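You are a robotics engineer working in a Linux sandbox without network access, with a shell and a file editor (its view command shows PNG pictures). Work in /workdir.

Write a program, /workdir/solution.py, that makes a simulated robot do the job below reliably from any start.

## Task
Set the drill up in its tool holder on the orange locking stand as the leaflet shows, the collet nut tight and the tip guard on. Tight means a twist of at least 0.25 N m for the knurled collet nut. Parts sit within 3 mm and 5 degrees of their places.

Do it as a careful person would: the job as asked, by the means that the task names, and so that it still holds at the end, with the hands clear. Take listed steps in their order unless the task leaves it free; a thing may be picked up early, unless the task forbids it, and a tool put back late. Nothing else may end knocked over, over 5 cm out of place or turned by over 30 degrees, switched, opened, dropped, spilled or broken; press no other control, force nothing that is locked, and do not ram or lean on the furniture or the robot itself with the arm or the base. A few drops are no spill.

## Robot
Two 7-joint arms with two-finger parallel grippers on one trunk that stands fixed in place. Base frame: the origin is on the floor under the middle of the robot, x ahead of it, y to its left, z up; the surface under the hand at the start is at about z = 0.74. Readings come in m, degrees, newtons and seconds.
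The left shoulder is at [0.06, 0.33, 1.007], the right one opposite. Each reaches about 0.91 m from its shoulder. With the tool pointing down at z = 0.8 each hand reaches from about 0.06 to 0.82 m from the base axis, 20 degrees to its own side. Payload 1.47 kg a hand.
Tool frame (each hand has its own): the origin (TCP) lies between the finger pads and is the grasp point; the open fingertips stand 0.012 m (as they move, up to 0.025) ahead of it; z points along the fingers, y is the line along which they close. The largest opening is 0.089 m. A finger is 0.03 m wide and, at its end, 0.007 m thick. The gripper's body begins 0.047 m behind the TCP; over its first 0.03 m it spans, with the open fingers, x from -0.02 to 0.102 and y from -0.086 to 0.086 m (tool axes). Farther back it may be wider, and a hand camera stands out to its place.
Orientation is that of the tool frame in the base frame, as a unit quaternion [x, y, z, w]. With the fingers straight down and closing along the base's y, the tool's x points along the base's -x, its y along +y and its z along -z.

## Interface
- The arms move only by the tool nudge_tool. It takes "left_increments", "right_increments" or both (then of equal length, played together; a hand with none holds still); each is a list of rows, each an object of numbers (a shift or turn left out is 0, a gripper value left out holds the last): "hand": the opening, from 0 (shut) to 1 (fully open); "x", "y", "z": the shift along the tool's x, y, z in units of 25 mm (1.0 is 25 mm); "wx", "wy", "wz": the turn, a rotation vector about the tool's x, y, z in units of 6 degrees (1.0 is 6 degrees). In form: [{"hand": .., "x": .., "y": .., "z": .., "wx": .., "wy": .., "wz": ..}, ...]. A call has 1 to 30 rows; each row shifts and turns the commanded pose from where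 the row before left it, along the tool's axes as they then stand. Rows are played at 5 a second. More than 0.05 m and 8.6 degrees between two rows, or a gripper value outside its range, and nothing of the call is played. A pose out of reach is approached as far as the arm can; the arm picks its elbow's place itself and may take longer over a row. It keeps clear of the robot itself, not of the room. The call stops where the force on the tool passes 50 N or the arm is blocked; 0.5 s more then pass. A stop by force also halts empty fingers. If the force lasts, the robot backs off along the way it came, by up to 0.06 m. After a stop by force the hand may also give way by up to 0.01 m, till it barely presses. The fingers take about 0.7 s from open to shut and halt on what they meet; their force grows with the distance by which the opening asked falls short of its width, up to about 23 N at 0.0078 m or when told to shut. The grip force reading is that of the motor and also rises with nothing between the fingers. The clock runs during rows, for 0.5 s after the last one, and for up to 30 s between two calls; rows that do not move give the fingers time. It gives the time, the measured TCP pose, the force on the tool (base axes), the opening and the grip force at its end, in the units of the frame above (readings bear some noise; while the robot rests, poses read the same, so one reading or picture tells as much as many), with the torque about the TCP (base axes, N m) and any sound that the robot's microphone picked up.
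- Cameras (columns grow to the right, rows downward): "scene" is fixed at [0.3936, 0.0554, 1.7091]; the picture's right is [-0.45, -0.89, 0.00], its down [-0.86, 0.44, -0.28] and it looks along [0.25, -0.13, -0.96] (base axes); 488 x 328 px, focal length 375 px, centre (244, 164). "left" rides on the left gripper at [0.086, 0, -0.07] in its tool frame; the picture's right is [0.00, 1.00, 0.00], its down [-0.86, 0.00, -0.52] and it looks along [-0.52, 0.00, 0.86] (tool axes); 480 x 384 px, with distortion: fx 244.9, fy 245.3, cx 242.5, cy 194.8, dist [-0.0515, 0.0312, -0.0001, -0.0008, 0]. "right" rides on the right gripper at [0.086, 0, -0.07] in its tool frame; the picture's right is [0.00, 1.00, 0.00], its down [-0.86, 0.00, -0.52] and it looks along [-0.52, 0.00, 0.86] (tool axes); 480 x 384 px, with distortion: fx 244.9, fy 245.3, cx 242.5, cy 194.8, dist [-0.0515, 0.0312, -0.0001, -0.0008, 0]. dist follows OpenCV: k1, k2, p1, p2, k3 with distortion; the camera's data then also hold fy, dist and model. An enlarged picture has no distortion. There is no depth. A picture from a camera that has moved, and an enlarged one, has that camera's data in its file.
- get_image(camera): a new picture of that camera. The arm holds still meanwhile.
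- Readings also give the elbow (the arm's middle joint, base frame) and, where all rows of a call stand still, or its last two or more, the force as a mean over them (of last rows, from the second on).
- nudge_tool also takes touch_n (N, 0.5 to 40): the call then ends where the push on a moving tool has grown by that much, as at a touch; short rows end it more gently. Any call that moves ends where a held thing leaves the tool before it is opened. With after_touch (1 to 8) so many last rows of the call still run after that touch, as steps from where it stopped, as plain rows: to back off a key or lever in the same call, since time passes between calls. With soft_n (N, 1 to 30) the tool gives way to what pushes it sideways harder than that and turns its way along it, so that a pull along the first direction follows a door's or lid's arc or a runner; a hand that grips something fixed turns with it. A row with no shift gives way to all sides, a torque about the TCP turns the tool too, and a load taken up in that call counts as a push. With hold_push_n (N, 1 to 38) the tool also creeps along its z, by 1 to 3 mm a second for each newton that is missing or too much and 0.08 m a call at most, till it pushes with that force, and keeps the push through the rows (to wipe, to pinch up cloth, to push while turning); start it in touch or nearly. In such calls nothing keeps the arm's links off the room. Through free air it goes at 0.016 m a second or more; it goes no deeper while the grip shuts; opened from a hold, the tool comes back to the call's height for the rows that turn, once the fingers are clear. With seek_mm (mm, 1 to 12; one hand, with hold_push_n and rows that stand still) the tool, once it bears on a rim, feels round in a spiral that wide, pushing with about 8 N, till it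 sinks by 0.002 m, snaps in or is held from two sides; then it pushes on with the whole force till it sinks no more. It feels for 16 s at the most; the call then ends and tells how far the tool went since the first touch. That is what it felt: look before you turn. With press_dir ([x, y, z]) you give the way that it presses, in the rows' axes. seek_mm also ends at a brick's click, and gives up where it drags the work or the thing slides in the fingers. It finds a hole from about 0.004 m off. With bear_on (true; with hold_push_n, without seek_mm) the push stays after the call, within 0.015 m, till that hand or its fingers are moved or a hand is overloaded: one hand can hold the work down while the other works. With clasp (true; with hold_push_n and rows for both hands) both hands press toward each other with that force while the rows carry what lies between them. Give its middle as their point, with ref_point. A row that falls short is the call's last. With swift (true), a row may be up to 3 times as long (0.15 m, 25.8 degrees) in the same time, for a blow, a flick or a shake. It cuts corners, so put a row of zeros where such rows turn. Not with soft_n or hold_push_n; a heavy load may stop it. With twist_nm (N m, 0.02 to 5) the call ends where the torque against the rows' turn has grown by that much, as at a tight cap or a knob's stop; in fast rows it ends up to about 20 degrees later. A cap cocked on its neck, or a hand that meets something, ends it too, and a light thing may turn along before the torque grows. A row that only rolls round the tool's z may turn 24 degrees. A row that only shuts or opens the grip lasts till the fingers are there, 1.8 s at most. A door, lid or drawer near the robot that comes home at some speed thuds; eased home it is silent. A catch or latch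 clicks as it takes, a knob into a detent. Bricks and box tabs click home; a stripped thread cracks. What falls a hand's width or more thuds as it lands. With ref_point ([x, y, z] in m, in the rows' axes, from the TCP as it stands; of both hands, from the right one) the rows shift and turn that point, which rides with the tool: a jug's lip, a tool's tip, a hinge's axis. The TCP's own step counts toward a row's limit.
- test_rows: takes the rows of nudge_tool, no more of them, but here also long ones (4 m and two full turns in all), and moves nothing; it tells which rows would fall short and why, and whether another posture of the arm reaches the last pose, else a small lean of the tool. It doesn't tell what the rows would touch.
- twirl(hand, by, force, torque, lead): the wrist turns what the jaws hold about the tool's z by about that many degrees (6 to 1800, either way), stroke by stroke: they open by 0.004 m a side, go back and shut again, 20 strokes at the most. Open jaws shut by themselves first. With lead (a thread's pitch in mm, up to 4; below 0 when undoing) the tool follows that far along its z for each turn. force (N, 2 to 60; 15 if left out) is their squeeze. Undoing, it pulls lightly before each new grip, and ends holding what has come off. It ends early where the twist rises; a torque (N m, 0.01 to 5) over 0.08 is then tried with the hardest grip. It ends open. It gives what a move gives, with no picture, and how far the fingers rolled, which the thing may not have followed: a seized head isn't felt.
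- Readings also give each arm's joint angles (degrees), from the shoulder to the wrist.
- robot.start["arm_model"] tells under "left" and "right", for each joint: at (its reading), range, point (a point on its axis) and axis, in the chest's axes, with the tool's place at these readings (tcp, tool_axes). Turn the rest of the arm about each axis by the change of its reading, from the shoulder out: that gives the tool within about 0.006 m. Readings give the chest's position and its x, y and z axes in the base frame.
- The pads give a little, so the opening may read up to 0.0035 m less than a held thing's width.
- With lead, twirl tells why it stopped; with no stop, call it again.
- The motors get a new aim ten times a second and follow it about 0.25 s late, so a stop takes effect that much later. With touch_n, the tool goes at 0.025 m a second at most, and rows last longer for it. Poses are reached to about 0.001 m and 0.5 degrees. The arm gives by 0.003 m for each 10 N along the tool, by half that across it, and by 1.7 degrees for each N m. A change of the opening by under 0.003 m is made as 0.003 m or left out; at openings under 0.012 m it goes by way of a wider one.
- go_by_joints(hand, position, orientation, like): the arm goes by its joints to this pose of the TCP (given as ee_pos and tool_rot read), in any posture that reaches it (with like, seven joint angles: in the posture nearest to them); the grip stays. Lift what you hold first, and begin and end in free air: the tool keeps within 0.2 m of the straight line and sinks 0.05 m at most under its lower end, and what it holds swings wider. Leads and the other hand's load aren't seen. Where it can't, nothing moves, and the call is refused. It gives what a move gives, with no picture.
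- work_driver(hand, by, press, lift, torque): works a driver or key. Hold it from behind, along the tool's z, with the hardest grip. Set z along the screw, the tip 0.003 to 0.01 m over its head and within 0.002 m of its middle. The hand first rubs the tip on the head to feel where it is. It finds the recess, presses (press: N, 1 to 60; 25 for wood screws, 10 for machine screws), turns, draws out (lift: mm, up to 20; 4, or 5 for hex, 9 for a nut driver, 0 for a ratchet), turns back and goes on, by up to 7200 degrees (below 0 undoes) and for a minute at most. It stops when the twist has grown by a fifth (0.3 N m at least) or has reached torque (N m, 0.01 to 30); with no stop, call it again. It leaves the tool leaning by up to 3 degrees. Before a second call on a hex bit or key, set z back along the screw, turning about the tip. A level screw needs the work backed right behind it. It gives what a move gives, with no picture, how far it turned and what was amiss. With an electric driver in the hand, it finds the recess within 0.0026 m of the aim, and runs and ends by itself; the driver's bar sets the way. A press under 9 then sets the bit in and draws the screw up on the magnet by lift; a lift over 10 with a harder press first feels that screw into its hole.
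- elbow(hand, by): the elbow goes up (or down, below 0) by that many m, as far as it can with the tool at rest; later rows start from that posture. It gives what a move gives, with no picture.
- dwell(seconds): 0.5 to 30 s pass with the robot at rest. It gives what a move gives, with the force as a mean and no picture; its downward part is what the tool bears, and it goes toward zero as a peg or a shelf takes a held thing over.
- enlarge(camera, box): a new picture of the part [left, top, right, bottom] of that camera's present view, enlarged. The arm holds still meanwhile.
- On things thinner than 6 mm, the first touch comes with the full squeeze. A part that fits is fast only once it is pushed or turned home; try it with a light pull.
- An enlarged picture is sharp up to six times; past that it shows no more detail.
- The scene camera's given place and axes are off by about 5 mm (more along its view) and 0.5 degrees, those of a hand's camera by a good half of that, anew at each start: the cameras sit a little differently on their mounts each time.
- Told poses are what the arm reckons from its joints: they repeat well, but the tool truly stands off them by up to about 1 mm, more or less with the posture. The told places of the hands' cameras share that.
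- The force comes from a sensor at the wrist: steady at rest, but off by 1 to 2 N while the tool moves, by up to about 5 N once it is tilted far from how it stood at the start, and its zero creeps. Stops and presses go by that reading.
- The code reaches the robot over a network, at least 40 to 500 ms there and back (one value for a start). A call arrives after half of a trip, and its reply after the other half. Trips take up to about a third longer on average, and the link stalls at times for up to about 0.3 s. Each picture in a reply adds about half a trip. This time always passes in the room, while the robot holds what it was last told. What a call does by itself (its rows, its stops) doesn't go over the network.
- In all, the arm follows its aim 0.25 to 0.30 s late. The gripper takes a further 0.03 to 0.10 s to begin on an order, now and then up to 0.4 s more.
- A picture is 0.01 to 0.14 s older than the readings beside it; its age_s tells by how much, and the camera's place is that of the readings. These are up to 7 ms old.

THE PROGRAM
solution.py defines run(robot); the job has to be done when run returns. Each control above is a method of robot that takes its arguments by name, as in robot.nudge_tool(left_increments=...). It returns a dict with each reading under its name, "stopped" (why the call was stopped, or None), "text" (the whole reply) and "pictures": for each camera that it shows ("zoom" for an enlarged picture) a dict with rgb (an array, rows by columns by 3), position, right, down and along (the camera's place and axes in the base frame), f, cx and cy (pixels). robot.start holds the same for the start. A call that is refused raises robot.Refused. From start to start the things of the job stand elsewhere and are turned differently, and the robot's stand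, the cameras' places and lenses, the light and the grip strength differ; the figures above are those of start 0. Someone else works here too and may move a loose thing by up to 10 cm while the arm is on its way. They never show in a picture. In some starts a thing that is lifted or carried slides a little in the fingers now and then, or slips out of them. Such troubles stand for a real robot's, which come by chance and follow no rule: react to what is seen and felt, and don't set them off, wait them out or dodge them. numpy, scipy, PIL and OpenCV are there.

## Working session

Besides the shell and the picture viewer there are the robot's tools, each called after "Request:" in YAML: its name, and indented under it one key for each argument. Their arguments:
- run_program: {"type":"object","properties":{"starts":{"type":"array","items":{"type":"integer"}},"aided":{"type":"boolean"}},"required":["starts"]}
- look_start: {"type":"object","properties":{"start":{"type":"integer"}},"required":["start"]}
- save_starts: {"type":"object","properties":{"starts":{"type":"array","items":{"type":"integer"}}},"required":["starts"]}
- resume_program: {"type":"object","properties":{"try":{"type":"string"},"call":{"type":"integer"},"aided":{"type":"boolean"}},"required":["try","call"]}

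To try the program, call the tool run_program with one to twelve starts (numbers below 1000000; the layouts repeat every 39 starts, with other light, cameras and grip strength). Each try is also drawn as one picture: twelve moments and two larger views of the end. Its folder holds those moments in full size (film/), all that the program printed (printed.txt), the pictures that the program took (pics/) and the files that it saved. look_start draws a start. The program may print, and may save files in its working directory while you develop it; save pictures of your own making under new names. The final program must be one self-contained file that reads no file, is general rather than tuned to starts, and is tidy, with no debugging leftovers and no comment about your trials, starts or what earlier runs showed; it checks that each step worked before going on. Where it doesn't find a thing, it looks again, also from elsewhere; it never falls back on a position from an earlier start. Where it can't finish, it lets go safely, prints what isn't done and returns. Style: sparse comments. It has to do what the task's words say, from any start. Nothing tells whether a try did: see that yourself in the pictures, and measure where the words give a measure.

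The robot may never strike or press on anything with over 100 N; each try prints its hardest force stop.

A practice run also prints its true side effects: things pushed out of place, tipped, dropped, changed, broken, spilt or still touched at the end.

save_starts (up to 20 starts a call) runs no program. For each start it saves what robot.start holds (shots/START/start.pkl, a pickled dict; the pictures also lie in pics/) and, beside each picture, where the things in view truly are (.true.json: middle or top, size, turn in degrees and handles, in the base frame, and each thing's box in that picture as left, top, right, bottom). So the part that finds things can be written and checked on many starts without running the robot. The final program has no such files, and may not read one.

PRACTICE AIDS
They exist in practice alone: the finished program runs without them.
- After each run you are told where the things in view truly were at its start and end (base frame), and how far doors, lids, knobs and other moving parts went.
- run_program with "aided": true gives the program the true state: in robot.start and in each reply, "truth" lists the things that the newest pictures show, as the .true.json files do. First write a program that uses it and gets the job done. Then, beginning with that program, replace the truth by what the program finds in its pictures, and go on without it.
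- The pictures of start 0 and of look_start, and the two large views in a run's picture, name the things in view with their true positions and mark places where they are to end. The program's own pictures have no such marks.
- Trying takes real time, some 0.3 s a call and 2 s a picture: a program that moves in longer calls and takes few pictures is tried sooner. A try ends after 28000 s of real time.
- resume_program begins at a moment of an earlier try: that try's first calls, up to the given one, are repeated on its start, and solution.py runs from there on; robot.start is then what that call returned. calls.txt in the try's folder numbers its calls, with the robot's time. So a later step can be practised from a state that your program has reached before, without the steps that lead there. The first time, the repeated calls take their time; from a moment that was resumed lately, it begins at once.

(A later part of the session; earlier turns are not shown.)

Request:
run_program:
  starts: [20,21,22,23,24,25,26,27,28]

```text
start 20: the program ran to its end; ended at 482 s after 223 calls; force stops 0; side effects: none; picture: runs/027_start20/film.png
truly, at the start (base frame, m): tool holder middle [0.449, 0.245, 0.762], turned -136.0 degrees; marking ring middle [0.446, 0.354, 0.746], turned 20.0 degrees; collet middle [0.642, 0.361, 0.76], turned -19.0 degrees; drill bit middle [0.64, -0.125, 0.786], turned 180.0 degrees; tip guard middle [0.502, 0.095, 0.764], turned -153.0 degrees; knurled collet nut middle [0.688, -0.026, 0.753], turned 68.0 degrees
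truly, at the end (base frame, m): tool holder middle [0.58, 0.05, 0.809], turned -89.0 degrees; marking ring middle [0.58, 0.05, 0.844], turned -9.0 degrees; collet middle [0.58, 0.05, 0.864], turned -69.0 degrees; tip guard middle [0.58, 0.05, 0.912], turned -143.0 degrees; knurled collet nut middle [0.58, 0.05, 0.875], turned 59.0 degrees
The drill is set up.

start 21: the program ran to its end; ended at 459 s after 194 calls; force stops 0; side effects: none; picture: runs/027_start21/film.png
truly, at the start (base frame, m): tool holder middle [0.596, 0.315, 0.762], turned 80.0 degrees; marking ring middle [0.45, -0.015, 0.746], turned 99.0 degrees; collet middle [0.676, -0.028, 0.76], turned 32.0 degrees; drill bit middle [0.64, -0.125, 0.786], turned 180.0 degrees; tip guard middle [0.516, -0.132, 0.764], turned 23.0 degrees; knurled collet nut middle [0.708, 0.108, 0.753], turned 114.0 degrees
truly, at the end (base frame, m): tool holder middle [0.58, 0.05, 0.809], turned -91.0 degrees; marking ring middle [0.58, 0.05, 0.844], turned 118.0 degrees; collet middle [0.58, 0.05, 0.864], turned 47.0 degrees; drill bit middle [0.58, 0.05, 0.886], turned -161.0 degrees; tip guard middle [0.58, 0.049, 0.912], turned 43.0 degrees; knurled collet nut middle [0.58, 0.05, 0.875], turned 81.0 degrees
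The drill is set up.

start 22: the program ran to its end; ended at 500 s after 193 calls; force stops 0; side effects: none; picture: runs/027_start22/film.png
truly, at the start (base frame, m): tool holder middle [0.593, 0.376, 0.762], turned -68.0 degrees; marking ring middle [0.377, 0.15, 0.746], turned 131.0 degrees; collet middle [0.436, -0.103, 0.76], turned -53.0 degrees; drill bit middle [0.64, -0.125, 0.786], turned 180.0 degrees; tip guard middle [0.548, -0.06, 0.764], turned 69.0 degrees; knurled collet nut middle [0.485, 0.02, 0.753], turned -4.0 degrees
truly, at the end (base frame, m): tool holder middle [0.58, 0.05, 0.809], turned -89.0 degrees; marking ring middle [0.58, 0.05, 0.844], turned 137.0 degrees; collet middle [0.58, 0.05, 0.864], turned -20.0 degrees; drill bit middle [0.58, 0.05, 0.886], turned -158.0 degrees; tip guard middle [0.58, 0.05, 0.912], turned 78.0 degrees; knurled collet nut middle [0.58, 0.05, 0.875], turned -18.0 degrees
The drill is set up.

start 23: the program ran to its end; ended at 447 s after 190 calls; force stops 0; side effects: none; picture: runs/027_start23/film.png
truly, at the start (base frame, m): tool holder middle [0.558, 0.325, 0.762], turned -80.0 degrees; marking ring middle [0.469, 0.188, 0.746], turned -7.0 degrees; collet middle [0.67, 0.051, 0.76], turned 147.0 degrees; drill bit middle [0.64, -0.175, 0.786], turned 180.0 degrees; tip guard middle [0.61, -0.119, 0.764], turned -173.0 degrees; knurled collet nut middle [0.46, -0.067, 0.753], turned 6.0 degrees
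truly, at the end (base frame, m): tool holder middle [0.58, 0.0, 0.809], turned -89.0 degrees; marking ring middle [0.58, -0.001, 0.844], turned -5.0 degrees; collet middle [0.58, 0.0, 0.864], turned 132.0 degrees; drill bit middle [0.58, 0.0, 0.886], turned -158.0 degrees; tip guard middle [0.581, 0.0, 0.912], turned -163.0 degrees; knurled collet nut middle [0.58, 0.0, 0.875], turned -22.0 degrees
The drill is set up.

start 24: the program ran to its end; ended at 444 s after 194 calls; force stops 0; side effects: none; picture: runs/027_start24/film.png
truly, at the start (base frame, m): tool holder middle [0.585, 0.065, 0.762], turned -36.0 degrees; marking ring middle [0.57, 0.331, 0.746], turned -57.0 degrees; collet middle [0.663, -0.114, 0.76], turned -54.0 degrees; drill bit middle [0.64, -0.225, 0.786], turned 180.0 degrees; tip guard middle [0.643, -0.337, 0.75], turned 0.0 degrees; knurled collet nut middle [0.669, -0.007, 0.753], turned -65.0 degrees
truly, at the end (base frame, m): tool holder middle [0.58, -0.05, 0.809], turned -91.0 degrees; marking ring middle [0.58, -0.05, 0.844], turned -86.0 degrees; collet middle [0.58, -0.05, 0.864], turned -49.0 degrees; drill bit middle [0.58, -0.05, 0.886], turned -161.0 degrees; tip guard middle [0.58, -0.05, 0.912], turned 174.0 degrees; knurled collet nut middle [0.58, -0.05, 0.875], turned -89.0 degrees
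The drill is set up.

start 25: the program ran to its end; ended at 482 s after 232 calls; force stops 0; side effects: none; picture: runs/027_start25/film.png
truly, at the start (base frame, m): tool holder middle [0.705, 0.075, 0.762], turned -95.0 degrees; marking ring middle [0.668, 0.216, 0.746], turned 128.0 degrees; collet middle [0.459, 0.166, 0.76], turned -5.0 degrees; drill bit middle [0.69, -0.225, 0.786], turned 180.0 degrees; tip guard middle [0.477, -0.096, 0.764], turned 9.0 degrees; knurled collet nut middle [0.504, -0.219, 0.753], turned -38.0 degrees
truly, at the end (base frame, m): tool holder middle [0.63, -0.05, 0.809], turned 89.0 degrees; marking ring middle [0.63, -0.05, 0.844], turned 107.0 degrees; collet middle [0.63, -0.05, 0.864], turned -38.0 degrees; drill bit middle [0.63, -0.05, 0.886], turned -160.0 degrees; tip guard middle [0.63, -0.05, 0.912], turned 10.0 degrees; knurled collet nut middle [0.63, -0.05, 0.875], turned -44.0 degrees
the fingers shut to 0 mm on the marking ring; trying again
The drill is set up.

start 26: the program ran to its end; ended at 500 s after 231 calls; force stops 0; side effects: none; picture: runs/027_start26/film.png
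truly, at the start (base frame, m): tool holder middle [0.689, -0.057, 0.762], turned -135.0 degrees; marking ring middle [0.478, 0.147, 0.746], turned -87.0 degrees; collet middle [0.741, 0.045, 0.76], turned -133.0 degrees; drill bit middle [0.64, -0.325, 0.786], turned -180.0 degrees; tip guard middle [0.456, -0.109, 0.764], turned 38.0 degrees; knurled collet nut middle [0.533, -0.318, 0.753], turned 99.0 degrees
truly, at the end (base frame, m): tool holder middle [0.58, -0.15, 0.809], turned 90.0 degrees; marking ring middle [0.58, -0.151, 0.844], turned -97.0 degrees; collet middle [0.58, -0.15, 0.864], turned -159.0 degrees; tip guard middle [0.58, -0.151, 0.912], turned 39.0 degrees; knurled collet nut middle [0.58, -0.15, 0.875], turned 95.0 degrees
the marking ring left the fingers; trying again
The drill is set up.

start 27: the program ran to its end; ended at 521 s after 204 calls; force stops 0; side effects: none; picture: runs/027_start27/film.png
truly, at the start (base frame, m): tool holder middle [0.553, 0.195, 0.762], turned 166.0 degrees; marking ring middle [0.625, 0.396, 0.746], turned 43.0 degrees; collet middle [0.421, 0.067, 0.76], turned 166.0 degrees; drill bit middle [0.64, -0.075, 0.786], turned -180.0 degrees; tip guard middle [0.626, -0.01, 0.75], turned 178.0 degrees; knurled collet nut middle [0.541, -0.007, 0.753], turned 1.0 degrees; leaflet middle [0.787, 0.123, 0.873], turned -93.0 degrees
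truly, at the end (base frame, m): tool holder middle [0.58, 0.1, 0.809], turned -89.0 degrees; marking ring middle [0.58, 0.099, 0.844], turned 21.0 degrees; collet middle [0.58, 0.099, 0.864], turned 175.0 degrees; drill bit middle [0.58, 0.1, 0.886], turned -158.0 degrees; tip guard middle [0.58, 0.1, 0.912], turned 124.0 degrees; knurled collet nut middle [0.58, 0.1, 0.875], turned -1.0 degrees
The drill is set up.

start 28: the program ran to its end; ended at 530 s after 200 calls; force stops 0; side effects: none; picture: runs/027_start28/film.png
truly, at the start (base frame, m): tool holder middle [0.646, 0.013, 0.762], turned 122.0 degrees; marking ring middle [0.433, 0.191, 0.746], turned 93.0 degrees; collet middle [0.713, -0.084, 0.76], turned 129.0 degrees; drill bit middle [0.64, -0.175, 0.786], turned 180.0 degrees; tip guard middle [0.474, -0.156, 0.764], turned 1.0 degrees; knurled collet nut middle [0.529, -0.221, 0.753], turned -84.0 degrees
truly, at the end (base frame, m): tool holder middle [0.58, 0.0, 0.809], turned 91.0 degrees; marking ring middle [0.58, 0.0, 0.844], turned 89.0 degrees; drill bit middle [0.58, 0.0, 0.886], turned -156.0 degrees; tip guard middle [0.58, 0.0, 0.912], turned 12.0 degrees; knurled collet nut middle [0.58, 0.0, 0.875], turned -95.0 degrees
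The drill is set up.
```

```bash
cd /workdir; ls runs/027_start20/pics | tail -8 | tr '\n' ' '; ls runs/027_start20/film; cat runs/027_start20/printed.txt; cat mont.py; python3 - <<'E'
import glob,cv2,numpy as np
rows=[]
for s in (20,26,28):
    fs=sorted(glob.glob(f'runs/027_start{s}/pics/*zoom.png'))
    rows.append(np.hstack([cv2.resize((255*(cv2.imread(f)/255)**(1/1.4)).astype('u1'),(320,256)) for f in [fs[i] for i in (-14,-10,-6,-5,-2,-1)]]))
cv2.imwrite('v/vw.png',np.vstack(rows))
E
```

```text
233_zoom.json 233_zoom.png 243_zoom.json 243_zoom.png 246_zoom.json 246_zoom.png 255_zoom.json 255_zoom.png 00_0s.png
01_48s.png
02_65s.png
03_94s.png
04_112s.png
05_132s.png
06_164s.png
07_196s.png
08_230s.png
09_287s.png
10_427s.png
11_482s.png
The drill is set up.
import sys, cv2, numpy as np
def mont(files, out, cols=2, scale=1.0, gain=1.0):
    ims=[cv2.imread(f) if isinstance(f,str) else f for f in files]
    ims=[cv2.resize(i,None,fx=scale,fy=scale,interpolation=cv2.INTER_CUBIC) for i in ims]
    h=max(i.shape[0] for i in ims); w=max(i.shape[1] for i in ims)
    rows=(len(ims)+cols-1)//cols
    M=np.zeros((rows*h,cols*w,3),np.uint8)
    for k,i in enumerate(ims):
        i=np.clip(255*(i/255.)**(1/gain),0,255).astype(np.uint8)
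        M[k//cols*h:k//cols*h+i.shape[0],k%cols*w:k%cols*w+i.shape[1]]=i
    cv2.imwrite(out,M)
if __name__=='__main__':
    mont(sys.argv[5:],sys.argv[1],int(sys.argv[2]),float(sys.argv[3]),float(sys.argv[4]))
```

View /workdir/v/vw.png

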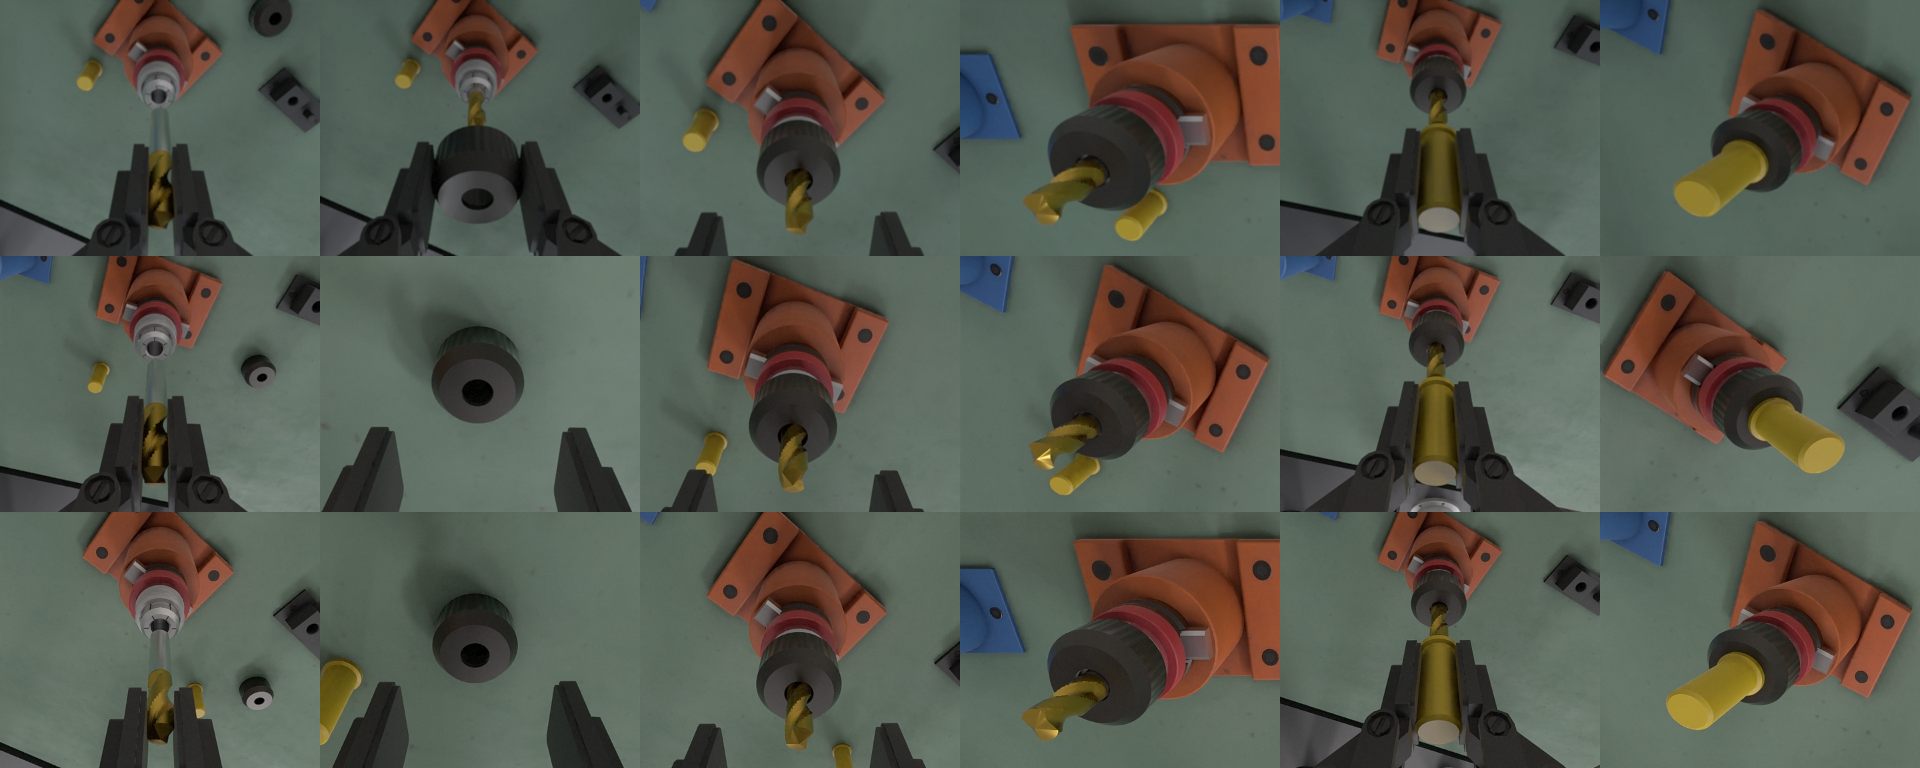

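View /workdir/runs/027_start24/film.png

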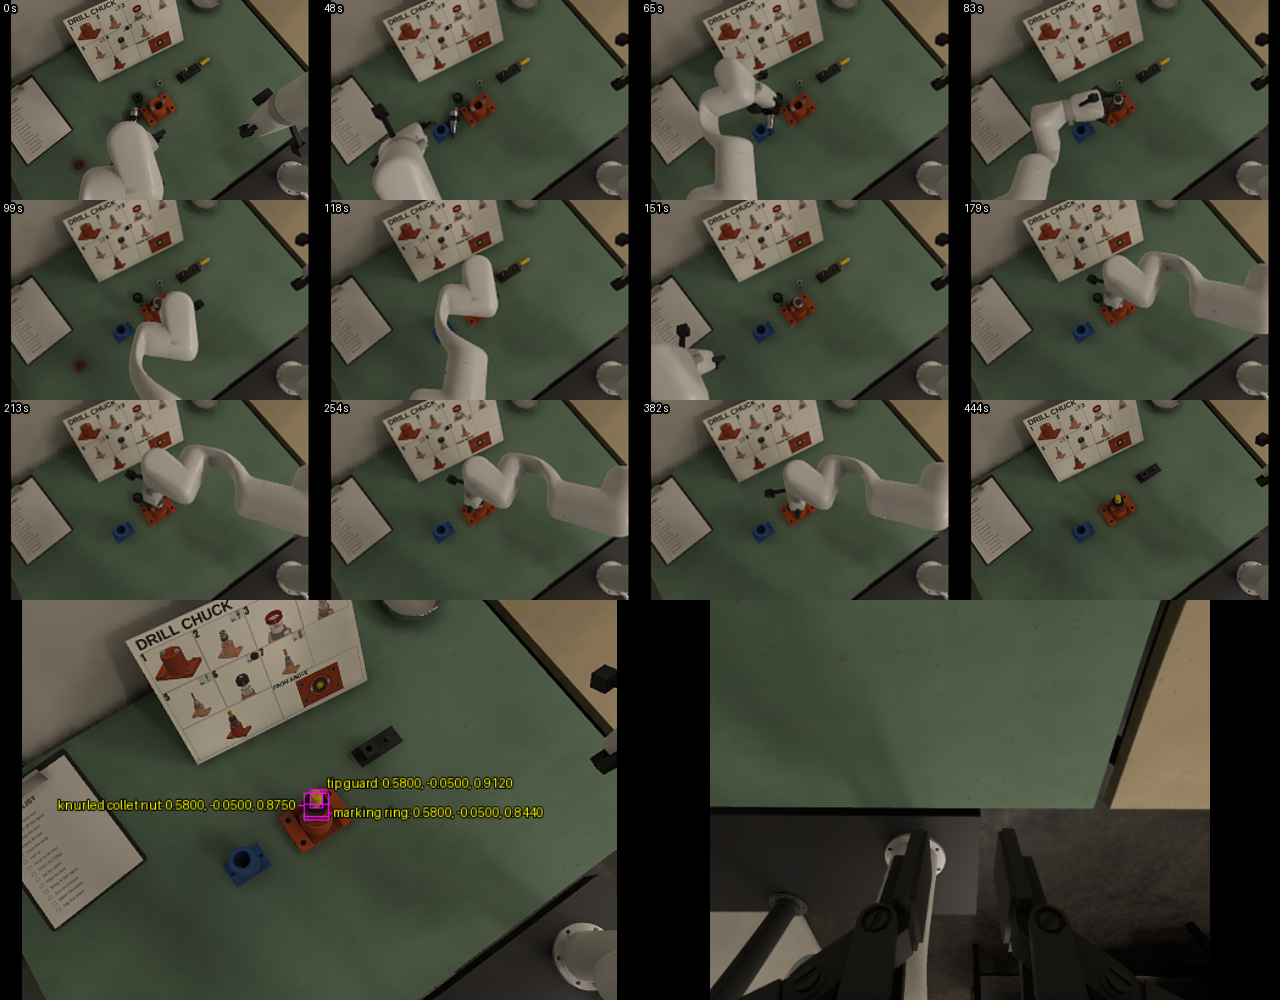

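```bash
cd /workdir && md5sum solution.py && wc -l solution.py && diff -rq src src_027 | grep -v pycache; grep -n "open(\|truth\|import " solution.py | head -20
```

```text
2396521134ae1e1c9380e414873a97c2  solution.py
1755 solution.py
5:import itertools
6:from dataclasses import dataclass, replace
7:from functools import lru_cache
9:import cv2
10:import numpy as np
11:from scipy import ndimage
12:from scipy.spatial.transform import Rotation
```

Request:
run_program:
  starts: [29,30,31,32,33,34,35,36,37,38]
  aided: false

```text
start 29: the program ran to its end; ended at 443 s after 203 calls; force stops 0; side effects: none; picture: runs/028_start29/film.png
truly, at the start (base frame, m): tool holder middle [0.596, 0.351, 0.762], turned 159.0 degrees; marking ring middle [0.418, 0.091, 0.746], turned -2.0 degrees; collet middle [0.694, 0.001, 0.76], turned -53.0 degrees; drill bit middle [0.64, -0.125, 0.786], turned -180.0 degrees; tip guard middle [0.705, -0.09, 0.764], turned 154.0 degrees; knurled collet nut middle [0.526, -0.119, 0.753], turned 165.0 degrees
truly, at the end (base frame, m): tool holder middle [0.58, 0.05, 0.809], turned -91.0 degrees; marking ring middle [0.58, 0.05, 0.844], turned -4.0 degrees; collet middle [0.58, 0.05, 0.864], turned -52.0 degrees; drill bit middle [0.58, 0.05, 0.886], turned -160.0 degrees; tip guard middle [0.581, 0.051, 0.912], turned 144.0 degrees; knurled collet nut middle [0.58, 0.05, 0.875], turned 151.0 degrees
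the fingers do not get down to the marking ring; trying again
The drill is set up.

start 30: the program ran to its end; ended at 468 s after 202 calls; force stops 0; side effects: none; picture: runs/028_start30/film.png
truly, at the start (base frame, m): tool holder middle [0.69, -0.09, 0.762], turned 66.0 degrees; marking ring middle [0.468, 0.22, 0.746], turned 44.0 degrees; collet middle [0.523, -0.089, 0.76], turned 21.0 degrees; drill bit middle [0.64, -0.125, 0.786], turned 180.0 degrees; tip guard middle [0.72, 0.069, 0.764], turned -174.0 degrees; knurled collet nut middle [0.39, 0.078, 0.753], turned -135.0 degrees
truly, at the end (base frame, m): tool holder middle [0.58, 0.05, 0.809], turned -91.0 degrees; marking ring middle [0.58, 0.05, 0.844], turned 47.0 degrees; collet middle [0.58, 0.05, 0.864], turned 43.0 degrees; drill bit middle [0.58, 0.05, 0.886], turned -160.0 degrees; tip guard middle [0.581, 0.05, 0.912], turned -174.0 degrees; knurled collet nut middle [0.58, 0.05, 0.875], turned -149.0 degrees
The drill is set up.

start 31: the program ran to its end; ended at 647 s after 269 calls; force stops 0; side effects: none; picture: runs/028_start31/film.png
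truly, at the start (base frame, m): tool holder middle [0.451, 0.22, 0.762], turned 87.0 degrees; marking ring middle [0.494, 0.535, 0.746], turned -119.0 degrees; collet middle [0.474, -0.027, 0.76], turned -8.0 degrees; drill bit middle [0.64, -0.025, 0.786], turned 180.0 degrees; tip guard middle [0.475, -0.088, 0.764], turned 9.0 degrees; knurled collet nut middle [0.5, 0.386, 0.753], turned 22.0 degrees
truly, at the end (base frame, m): tool holder middle [0.58, 0.149, 0.809], turned 91.0 degrees; marking ring middle [0.58, 0.149, 0.844], turned -152.0 degrees; collet middle [0.58, 0.149, 0.864], turned 23.0 degrees; drill bit middle [0.58, 0.149, 0.886], turned -170.0 degrees; tip guard middle [0.58, 0.149, 0.912], turned 40.0 degrees; knurled collet nut middle [0.58, 0.149, 0.875], turned -31.0 degrees
the tool holder left the fingers; trying again
The drill is set up.

start 32: the program ran to its end; ended at 523 s after 239 calls; force stops 0; side effects: none; picture: runs/028_start32/film.png
truly, at the start (base frame, m): tool holder middle [0.652, 0.066, 0.762], turned -88.0 degrees; marking ring middle [0.599, 0.361, 0.746], turned 44.0 degrees; collet middle [0.496, -0.009, 0.76], turned -52.0 degrees; drill bit middle [0.64, -0.125, 0.786], turned 180.0 degrees; tip guard middle [0.698, -0.05, 0.764], turned 160.0 degrees; knurled collet nut middle [0.437, -0.133, 0.753], turned -101.0 degrees
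truly, at the end (base frame, m): tool holder middle [0.58, 0.05, 0.809], turned 91.0 degrees; marking ring middle [0.58, 0.049, 0.844], turned 16.0 degrees; collet middle [0.58, 0.05, 0.864], turned -45.0 degrees; drill bit middle [0.58, 0.05, 0.886], turned -159.0 degrees; tip guard middle [0.58, 0.05, 0.912], turned -102.0 degrees; knurled collet nut middle [0.58, 0.05, 0.875], turned -92.0 degrees
the tip guard left the fingers; trying again
The drill is set up.

start 33: the program ran to its end; ended at 467 s after 213 calls; force stops 0; side effects: none; picture: runs/028_start33/film.png
truly, at the start (base frame, m): tool holder middle [0.555, 0.365, 0.762], turned -60.0 degrees; marking ring middle [0.52, 0.169, 0.746], turned 25.0 degrees; collet middle [0.713, 0.217, 0.76], turned -83.0 degrees; drill bit middle [0.69, -0.125, 0.786], turned 180.0 degrees; tip guard middle [0.782, 0.075, 0.764], turned -75.0 degrees; knurled collet nut middle [0.538, -0.043, 0.753], turned -130.0 degrees
truly, at the end (base frame, m): tool holder middle [0.63, 0.05, 0.809], turned -91.0 degrees; marking ring middle [0.63, 0.05, 0.844], turned 24.0 degrees; collet middle [0.63, 0.05, 0.864], turned -106.0 degrees; drill bit middle [0.63, 0.05, 0.886], turned -161.0 degrees; tip guard middle [0.63, 0.05, 0.912], turned -85.0 degrees; knurled collet nut middle [0.63, 0.05, 0.875], turned -144.0 degrees
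The drill is set up.

start 34: the program ran to its end; ended at 445 s after 197 calls; force stops 0; side effects: none; picture: runs/028_start34/film.png
truly, at the start (base frame, m): tool holder middle [0.577, 0.193, 0.762], turned -112.0 degrees; marking ring middle [0.474, 0.033, 0.746], turned -31.0 degrees; collet middle [0.715, 0.05, 0.76], turned -167.0 degrees; drill bit middle [0.69, -0.175, 0.786], turned -180.0 degrees; tip guard middle [0.613, -0.239, 0.764], turned 96.0 degrees; knurled collet nut middle [0.728, 0.128, 0.753], turned 96.0 degrees
truly, at the end (base frame, m): tool holder middle [0.63, 0.0, 0.809], turned -89.0 degrees; marking ring middle [0.63, -0.001, 0.844], turned -18.0 degrees; collet middle [0.63, -0.001, 0.864], turned -174.0 degrees; drill bit middle [0.63, -0.001, 0.886], turned -169.0 degrees; tip guard middle [0.63, -0.001, 0.912], turned 116.0 degrees; knurled collet nut middle [0.63, 0.0, 0.875], turned 74.0 degrees
The drill is set up.

start 35: the program ran to its end; ended at 491 s after 222 calls; force stops 0; side effects: none; picture: runs/028_start35/film.png
truly, at the start (base frame, m): tool holder middle [0.749, -0.015, 0.762], turned 127.0 degrees; marking ring middle [0.436, 0.297, 0.746], turned 155.0 degrees; collet middle [0.627, -0.164, 0.76], turned 111.0 degrees; drill bit middle [0.69, -0.125, 0.786], turned 180.0 degrees; tip guard middle [0.452, -0.179, 0.764], turned -165.0 degrees; knurled collet nut middle [0.567, -0.111, 0.753], turned 161.0 degrees
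truly, at the end (base frame, m): tool holder middle [0.63, 0.05, 0.809], turned -90.0 degrees; marking ring middle [0.63, 0.05, 0.844], turned 135.0 degrees; collet middle [0.63, 0.05, 0.864], turned 130.0 degrees; tip guard middle [0.63, 0.051, 0.912], turned -135.0 degrees; knurled collet nut middle [0.63, 0.05, 0.875], turned 151.0 degrees
The drill is set up.

start 36: the program ran to its end; ended at 550 s after 249 calls; force stops 0; side effects: none; picture: runs/028_start36/film.png
truly, at the start (base frame, m): tool holder middle [0.678, 0.267, 0.762], turned 74.0 degrees; marking ring middle [0.495, 0.45, 0.746], turned -30.0 degrees; collet middle [0.478, 0.129, 0.76], turned -152.0 degrees; drill bit middle [0.64, -0.025, 0.786], turned 180.0 degrees; tip guard middle [0.756, -0.126, 0.764], turned 19.0 degrees; knurled collet nut middle [0.704, 0.144, 0.753], turned 161.0 degrees
truly, at the end (base frame, m): tool holder middle [0.58, 0.149, 0.809], turned -91.0 degrees; marking ring middle [0.58, 0.149, 0.844], turned -62.0 degrees; collet middle [0.58, 0.149, 0.864], turned -143.0 degrees; drill bit middle [0.58, 0.149, 0.886], turned -170.0 degrees; tip guard middle [0.58, 0.15, 0.912], turned 49.0 degrees; knurled collet nut middle [0.58, 0.149, 0.875], turned -52.0 degrees
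the collet nut left the fingers; trying again
The drill is set up.

start 37: the program ran to its end; ended at 715 s after 324 calls; force stops 0; side effects: none; picture: runs/028_start37/film.png
truly, at the start (base frame, m): tool holder middle [0.685, -0.008, 0.763], turned -122.0 degrees; marking ring middle [0.745, 0.098, 0.746], turned -8.0 degrees; collet middle [0.543, -0.085, 0.76], turned 9.0 degrees; drill bit middle [0.69, -0.175, 0.786], turned 180.0 degrees; tip guard middle [0.467, 0.058, 0.764], turned 69.0 degrees; knurled collet nut middle [0.625, -0.23, 0.753], turned 98.0 degrees
truly, at the end (base frame, m): tool holder middle [0.63, 0.0, 0.809], turned -91.0 degrees; marking ring middle [0.63, 0.0, 0.844], turned -27.0 degrees; collet middle [0.63, 0.0, 0.864], turned 20.0 degrees; drill bit middle [0.63, 0.0, 0.886], turned -162.0 degrees; tip guard middle [0.63, 0.001, 0.912], turned 59.0 degrees; knurled collet nut middle [0.63, 0.0, 0.875], turned 66.0 degrees
the drill left the fingers; trying again
the collet nut left the fingers; trying again
the collet nut left the fingers; trying again
The drill is set up.

start 38: the program ran to its end; ended at 564 s after 231 calls; force stops 0; side effects: none; picture: runs/028_start38/film.png
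truly, at the start (base frame, m): tool holder middle [0.693, -0.009, 0.762], turned 126.0 degrees; marking ring middle [0.479, 0.089, 0.746], turned 176.0 degrees; collet middle [0.447, -0.003, 0.76], turned 86.0 degrees; drill bit middle [0.64, -0.175, 0.786], turned 180.0 degrees; tip guard middle [0.472, -0.052, 0.764], turned 51.0 degrees; knurled collet nut middle [0.503, 0.215, 0.753], turned 179.0 degrees
truly, at the end (base frame, m): tool holder middle [0.58, 0.0, 0.809], turned -91.0 degrees; marking ring middle [0.58, 0.0, 0.844], turned -155.0 degrees; collet middle [0.58, -0.001, 0.864], turned 40.0 degrees; drill bit middle [0.58, -0.001, 0.886], turned -161.0 degrees; tip guard middle [0.581, -0.001, 0.912], turned 71.0 degrees; knurled collet nut middle [0.58, 0.0, 0.875], turned 121.0 degrees
The drill is set up.
```

View /workdir/runs/028_start35/film.png

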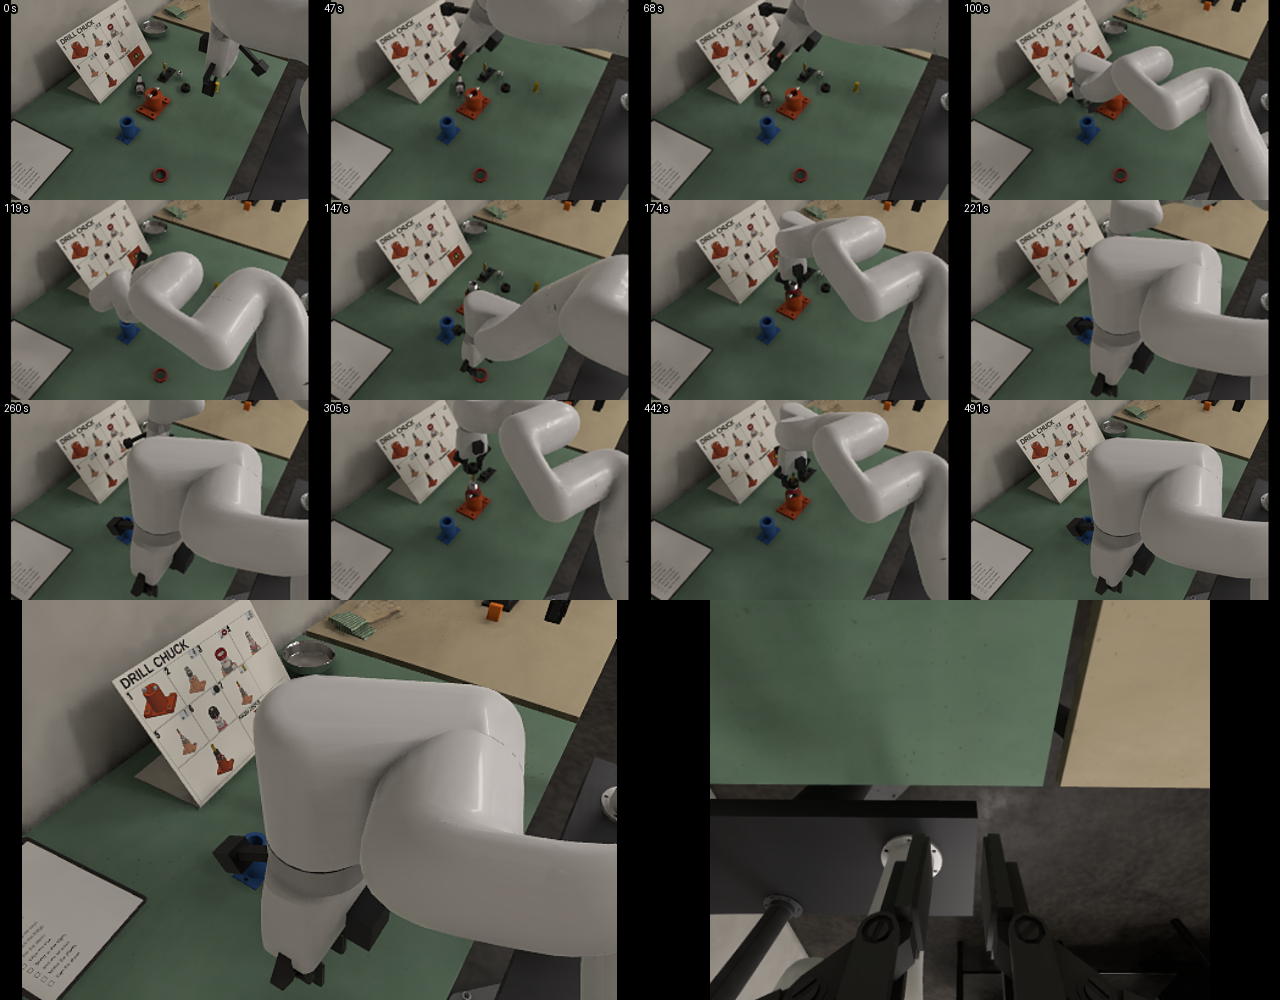

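View /workdir/runs/028_start37/film.png

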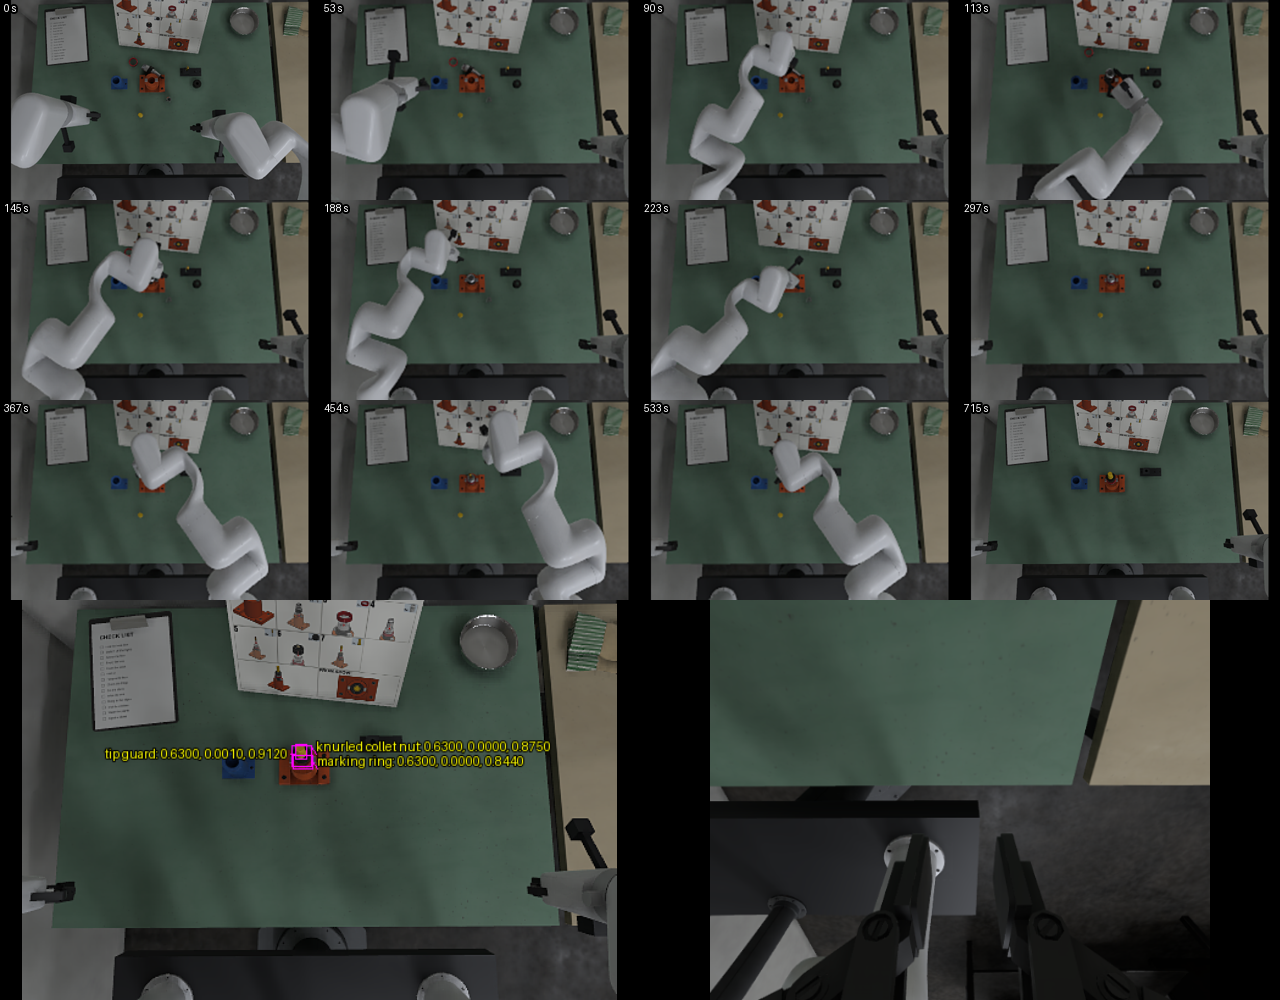

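```bash
cd /workdir && for s in 29 30 31 32 33 34 35 36 37 38; do echo "== $s"; grep -n -i "twirl" runs/028_start$s/calls.txt | cut -c1-260; done; echo; head -5 runs/028_start35/calls.txt | cut -c1-200; grep -n "twirl" -B12 -A28 solution.py | sed -n 1,110p
```

```text
== 29
168:168 344.6 s twirl
169:169 391.2 s twirl
== 30
166:166 354.3 s twirl
167:167 413.9 s twirl
== 31
236:236 541.5 s twirl
237:237 586.3 s twirl
== 32
166:166 364.3 s twirl
167:167 410.0 s twirl
== 33
179:179 365.4 s twirl
180:180 411.9 s twirl
== 34
162:162 342.1 s twirl
163:163 387.6 s twirl
== 35
190:190 395.8 s twirl
191:191 441.8 s twirl
== 36
213:213 442.9 s twirl
214:214 489.1 s twirl
== 37
289:289 599.6 s twirl
290:290 647.2 s twirl
== 38
197:197 456.4 s twirl
198:198 502.9 s twirl

1 2.4 s go_by_joints
2 4.8 s go_by_joints
3 7.2 s go_by_joints
4 9.5 s go_by_joints
5 10.6 s dwell
1665-            if arm.nudge([{"wz": 0.6 * way}] * 30, hold_push_n=5, twist_nm=0.25)["stopped"]:
1666-                way = -way
1667-            sunk = start[2, 3] - arm.pose[2, 3]
1668-            arm.grip(holder.width + 14)
1669-            if sunk > 4:
1670-                break
1671-        self.let_go(arm, holder.width + 14)
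1672-        self.check(arm, holder)
1673-
1674-    def tighten(self, nut):
1675-        arm = self.straddle(nut, 5)
1676-        for _ in range(5):
1677:            reply = arm.call("twirl", hand=arm.hand, by=1800, force=15, torque=NUT_TORQUE, lead=NUT_LEAD)
1678-            tight = "rose to the torque" in reply["text"]
1679-            if tight or reply["stopped"]:
1680-                break
1681-        self.let_go(arm, nut.width + 20)
1682-        self.lift(arm, (30,))
1683-        height = self.height_of(arm, nut)
1684-        self.seated[nut] = height or self.seated[nut]
1685-        if not tight or height is None or height > nut.seat - NUT_TRAVEL + 3:
1686-            raise Trouble("the nut is not tight")
1687-        self.seated[nut] = nut.seat - NUT_TRAVEL
1688-
1689-    def recover(self):
1690-        """Gets the hands free and clear, and looks again."""
1691-        for arm in self.arms:
1692-            if arm.part:
1693-                if arm.load.middle[2] < TABLE + self.top() + 80:
1694-                    self.lift(arm)
1695-                self.unload(arm)
1696-            elif room(arm.pose, hand_spheres(arm.opening), self.others()) < 12:
1697-                arm.reach(arm.pose @ shift(-40 * Z), pace=10, tolerance=15)
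1698-        part = next(iter(self.loose()), None)
1699-        if part and part.name not in self.things and "orange stand" in self.things:
1700-            arm = min(self.arms, key=lambda arm: np.linalg.norm(arm.pose[:3, 3] - self.seat(200)[:3, 3]))
1701-            self.make_way_for(arm)
1702-            self.check(arm, part)
1703-        if self.missing():
1704-            self.survey()
1705-
```

```bash
cd /workdir && cat > chk35.py <<'E'
import glob, cv2, numpy as np, sys, os
s=sys.argv[1]
fs=sorted(glob.glob(f'runs/028_start{s}/pics/*.png'))
print(len(fs)); 
sel=fs[-20:]
tiles=[]
for f in sel:
    im=cv2.imread(f); im=cv2.resize(im,(320,256))
    cv2.putText(im,os.path.basename(f),(4,16),0,0.5,(0,255,255),1)
    tiles.append(im)
while len(tiles)%5: tiles.append(np.zeros_like(tiles[0]))
cv2.imwrite(f'v/chk{s}.png',np.vstack([np.hstack(tiles[i:i+5]) for i in range(0,len(tiles),5)]))
E
python3 chk35.py 35; sed -n 1705,1755p solution.py
```

```text
54

    def persist(self, step, done):
        """Repeats a step till it is done. A part that slips out costs little of the patience."""
        patience, troubled = 6, False
        while patience > 0:
            try:
                if troubled:
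                    troubled = False
                    self.recover()
                if not done():
                    step()
                if done():
                    return True
                patience -= 0.5
            except Exception as trouble:   # whatever it was, the hands must still be freed
                print(f"{trouble}; trying again")
                patience, troubled = patience - (0.4 if isinstance(trouble, Dropped) else 1), True
        return False

    def work(self):
        """Does the steps in the leaflet's order; gives those that are not done."""
        tasks = [("find the stand", self.survey, lambda: "orange stand" in self.things)]
        for part in PARTS:
            tasks.append((f"fit the {part.name}", lambda p=part: self.install(p), lambda p=part: p in self.seated))
            if part.shape is HOLDER:
                tasks.append(("turn the holder onto the keys", lambda p=part: self.turn_home(p),
                              lambda p=part: self.seated[p] == p.seat))
            if part.shape is NUT:
                tasks.append(("tighten the nut", lambda p=part: self.tighten(p),
                              lambda p=part: self.seated[p] == p.seat - NUT_TRAVEL))
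        for index, (_, step, done) in enumerate(tasks):
            self.banned, self.doubts, self.shoved = [], [], []
            if not self.persist(step, done):
                return [name for name, _, _ in tasks[index:]]
        return []

    def finish(self):
        for arm in self.arms:
            try:
                if arm.part:
                    self.recover()
                self.travel(arm, self.parking(arm))
            except Exception as trouble:
                print(f"the {arm.hand} hand is not parked: {trouble}")


def run(robot):
    job = Job(robot)
    undone = job.work()
    job.finish()
    print("Not done: " + ", ".join(undone) if undone else "The drill is set up.")
```

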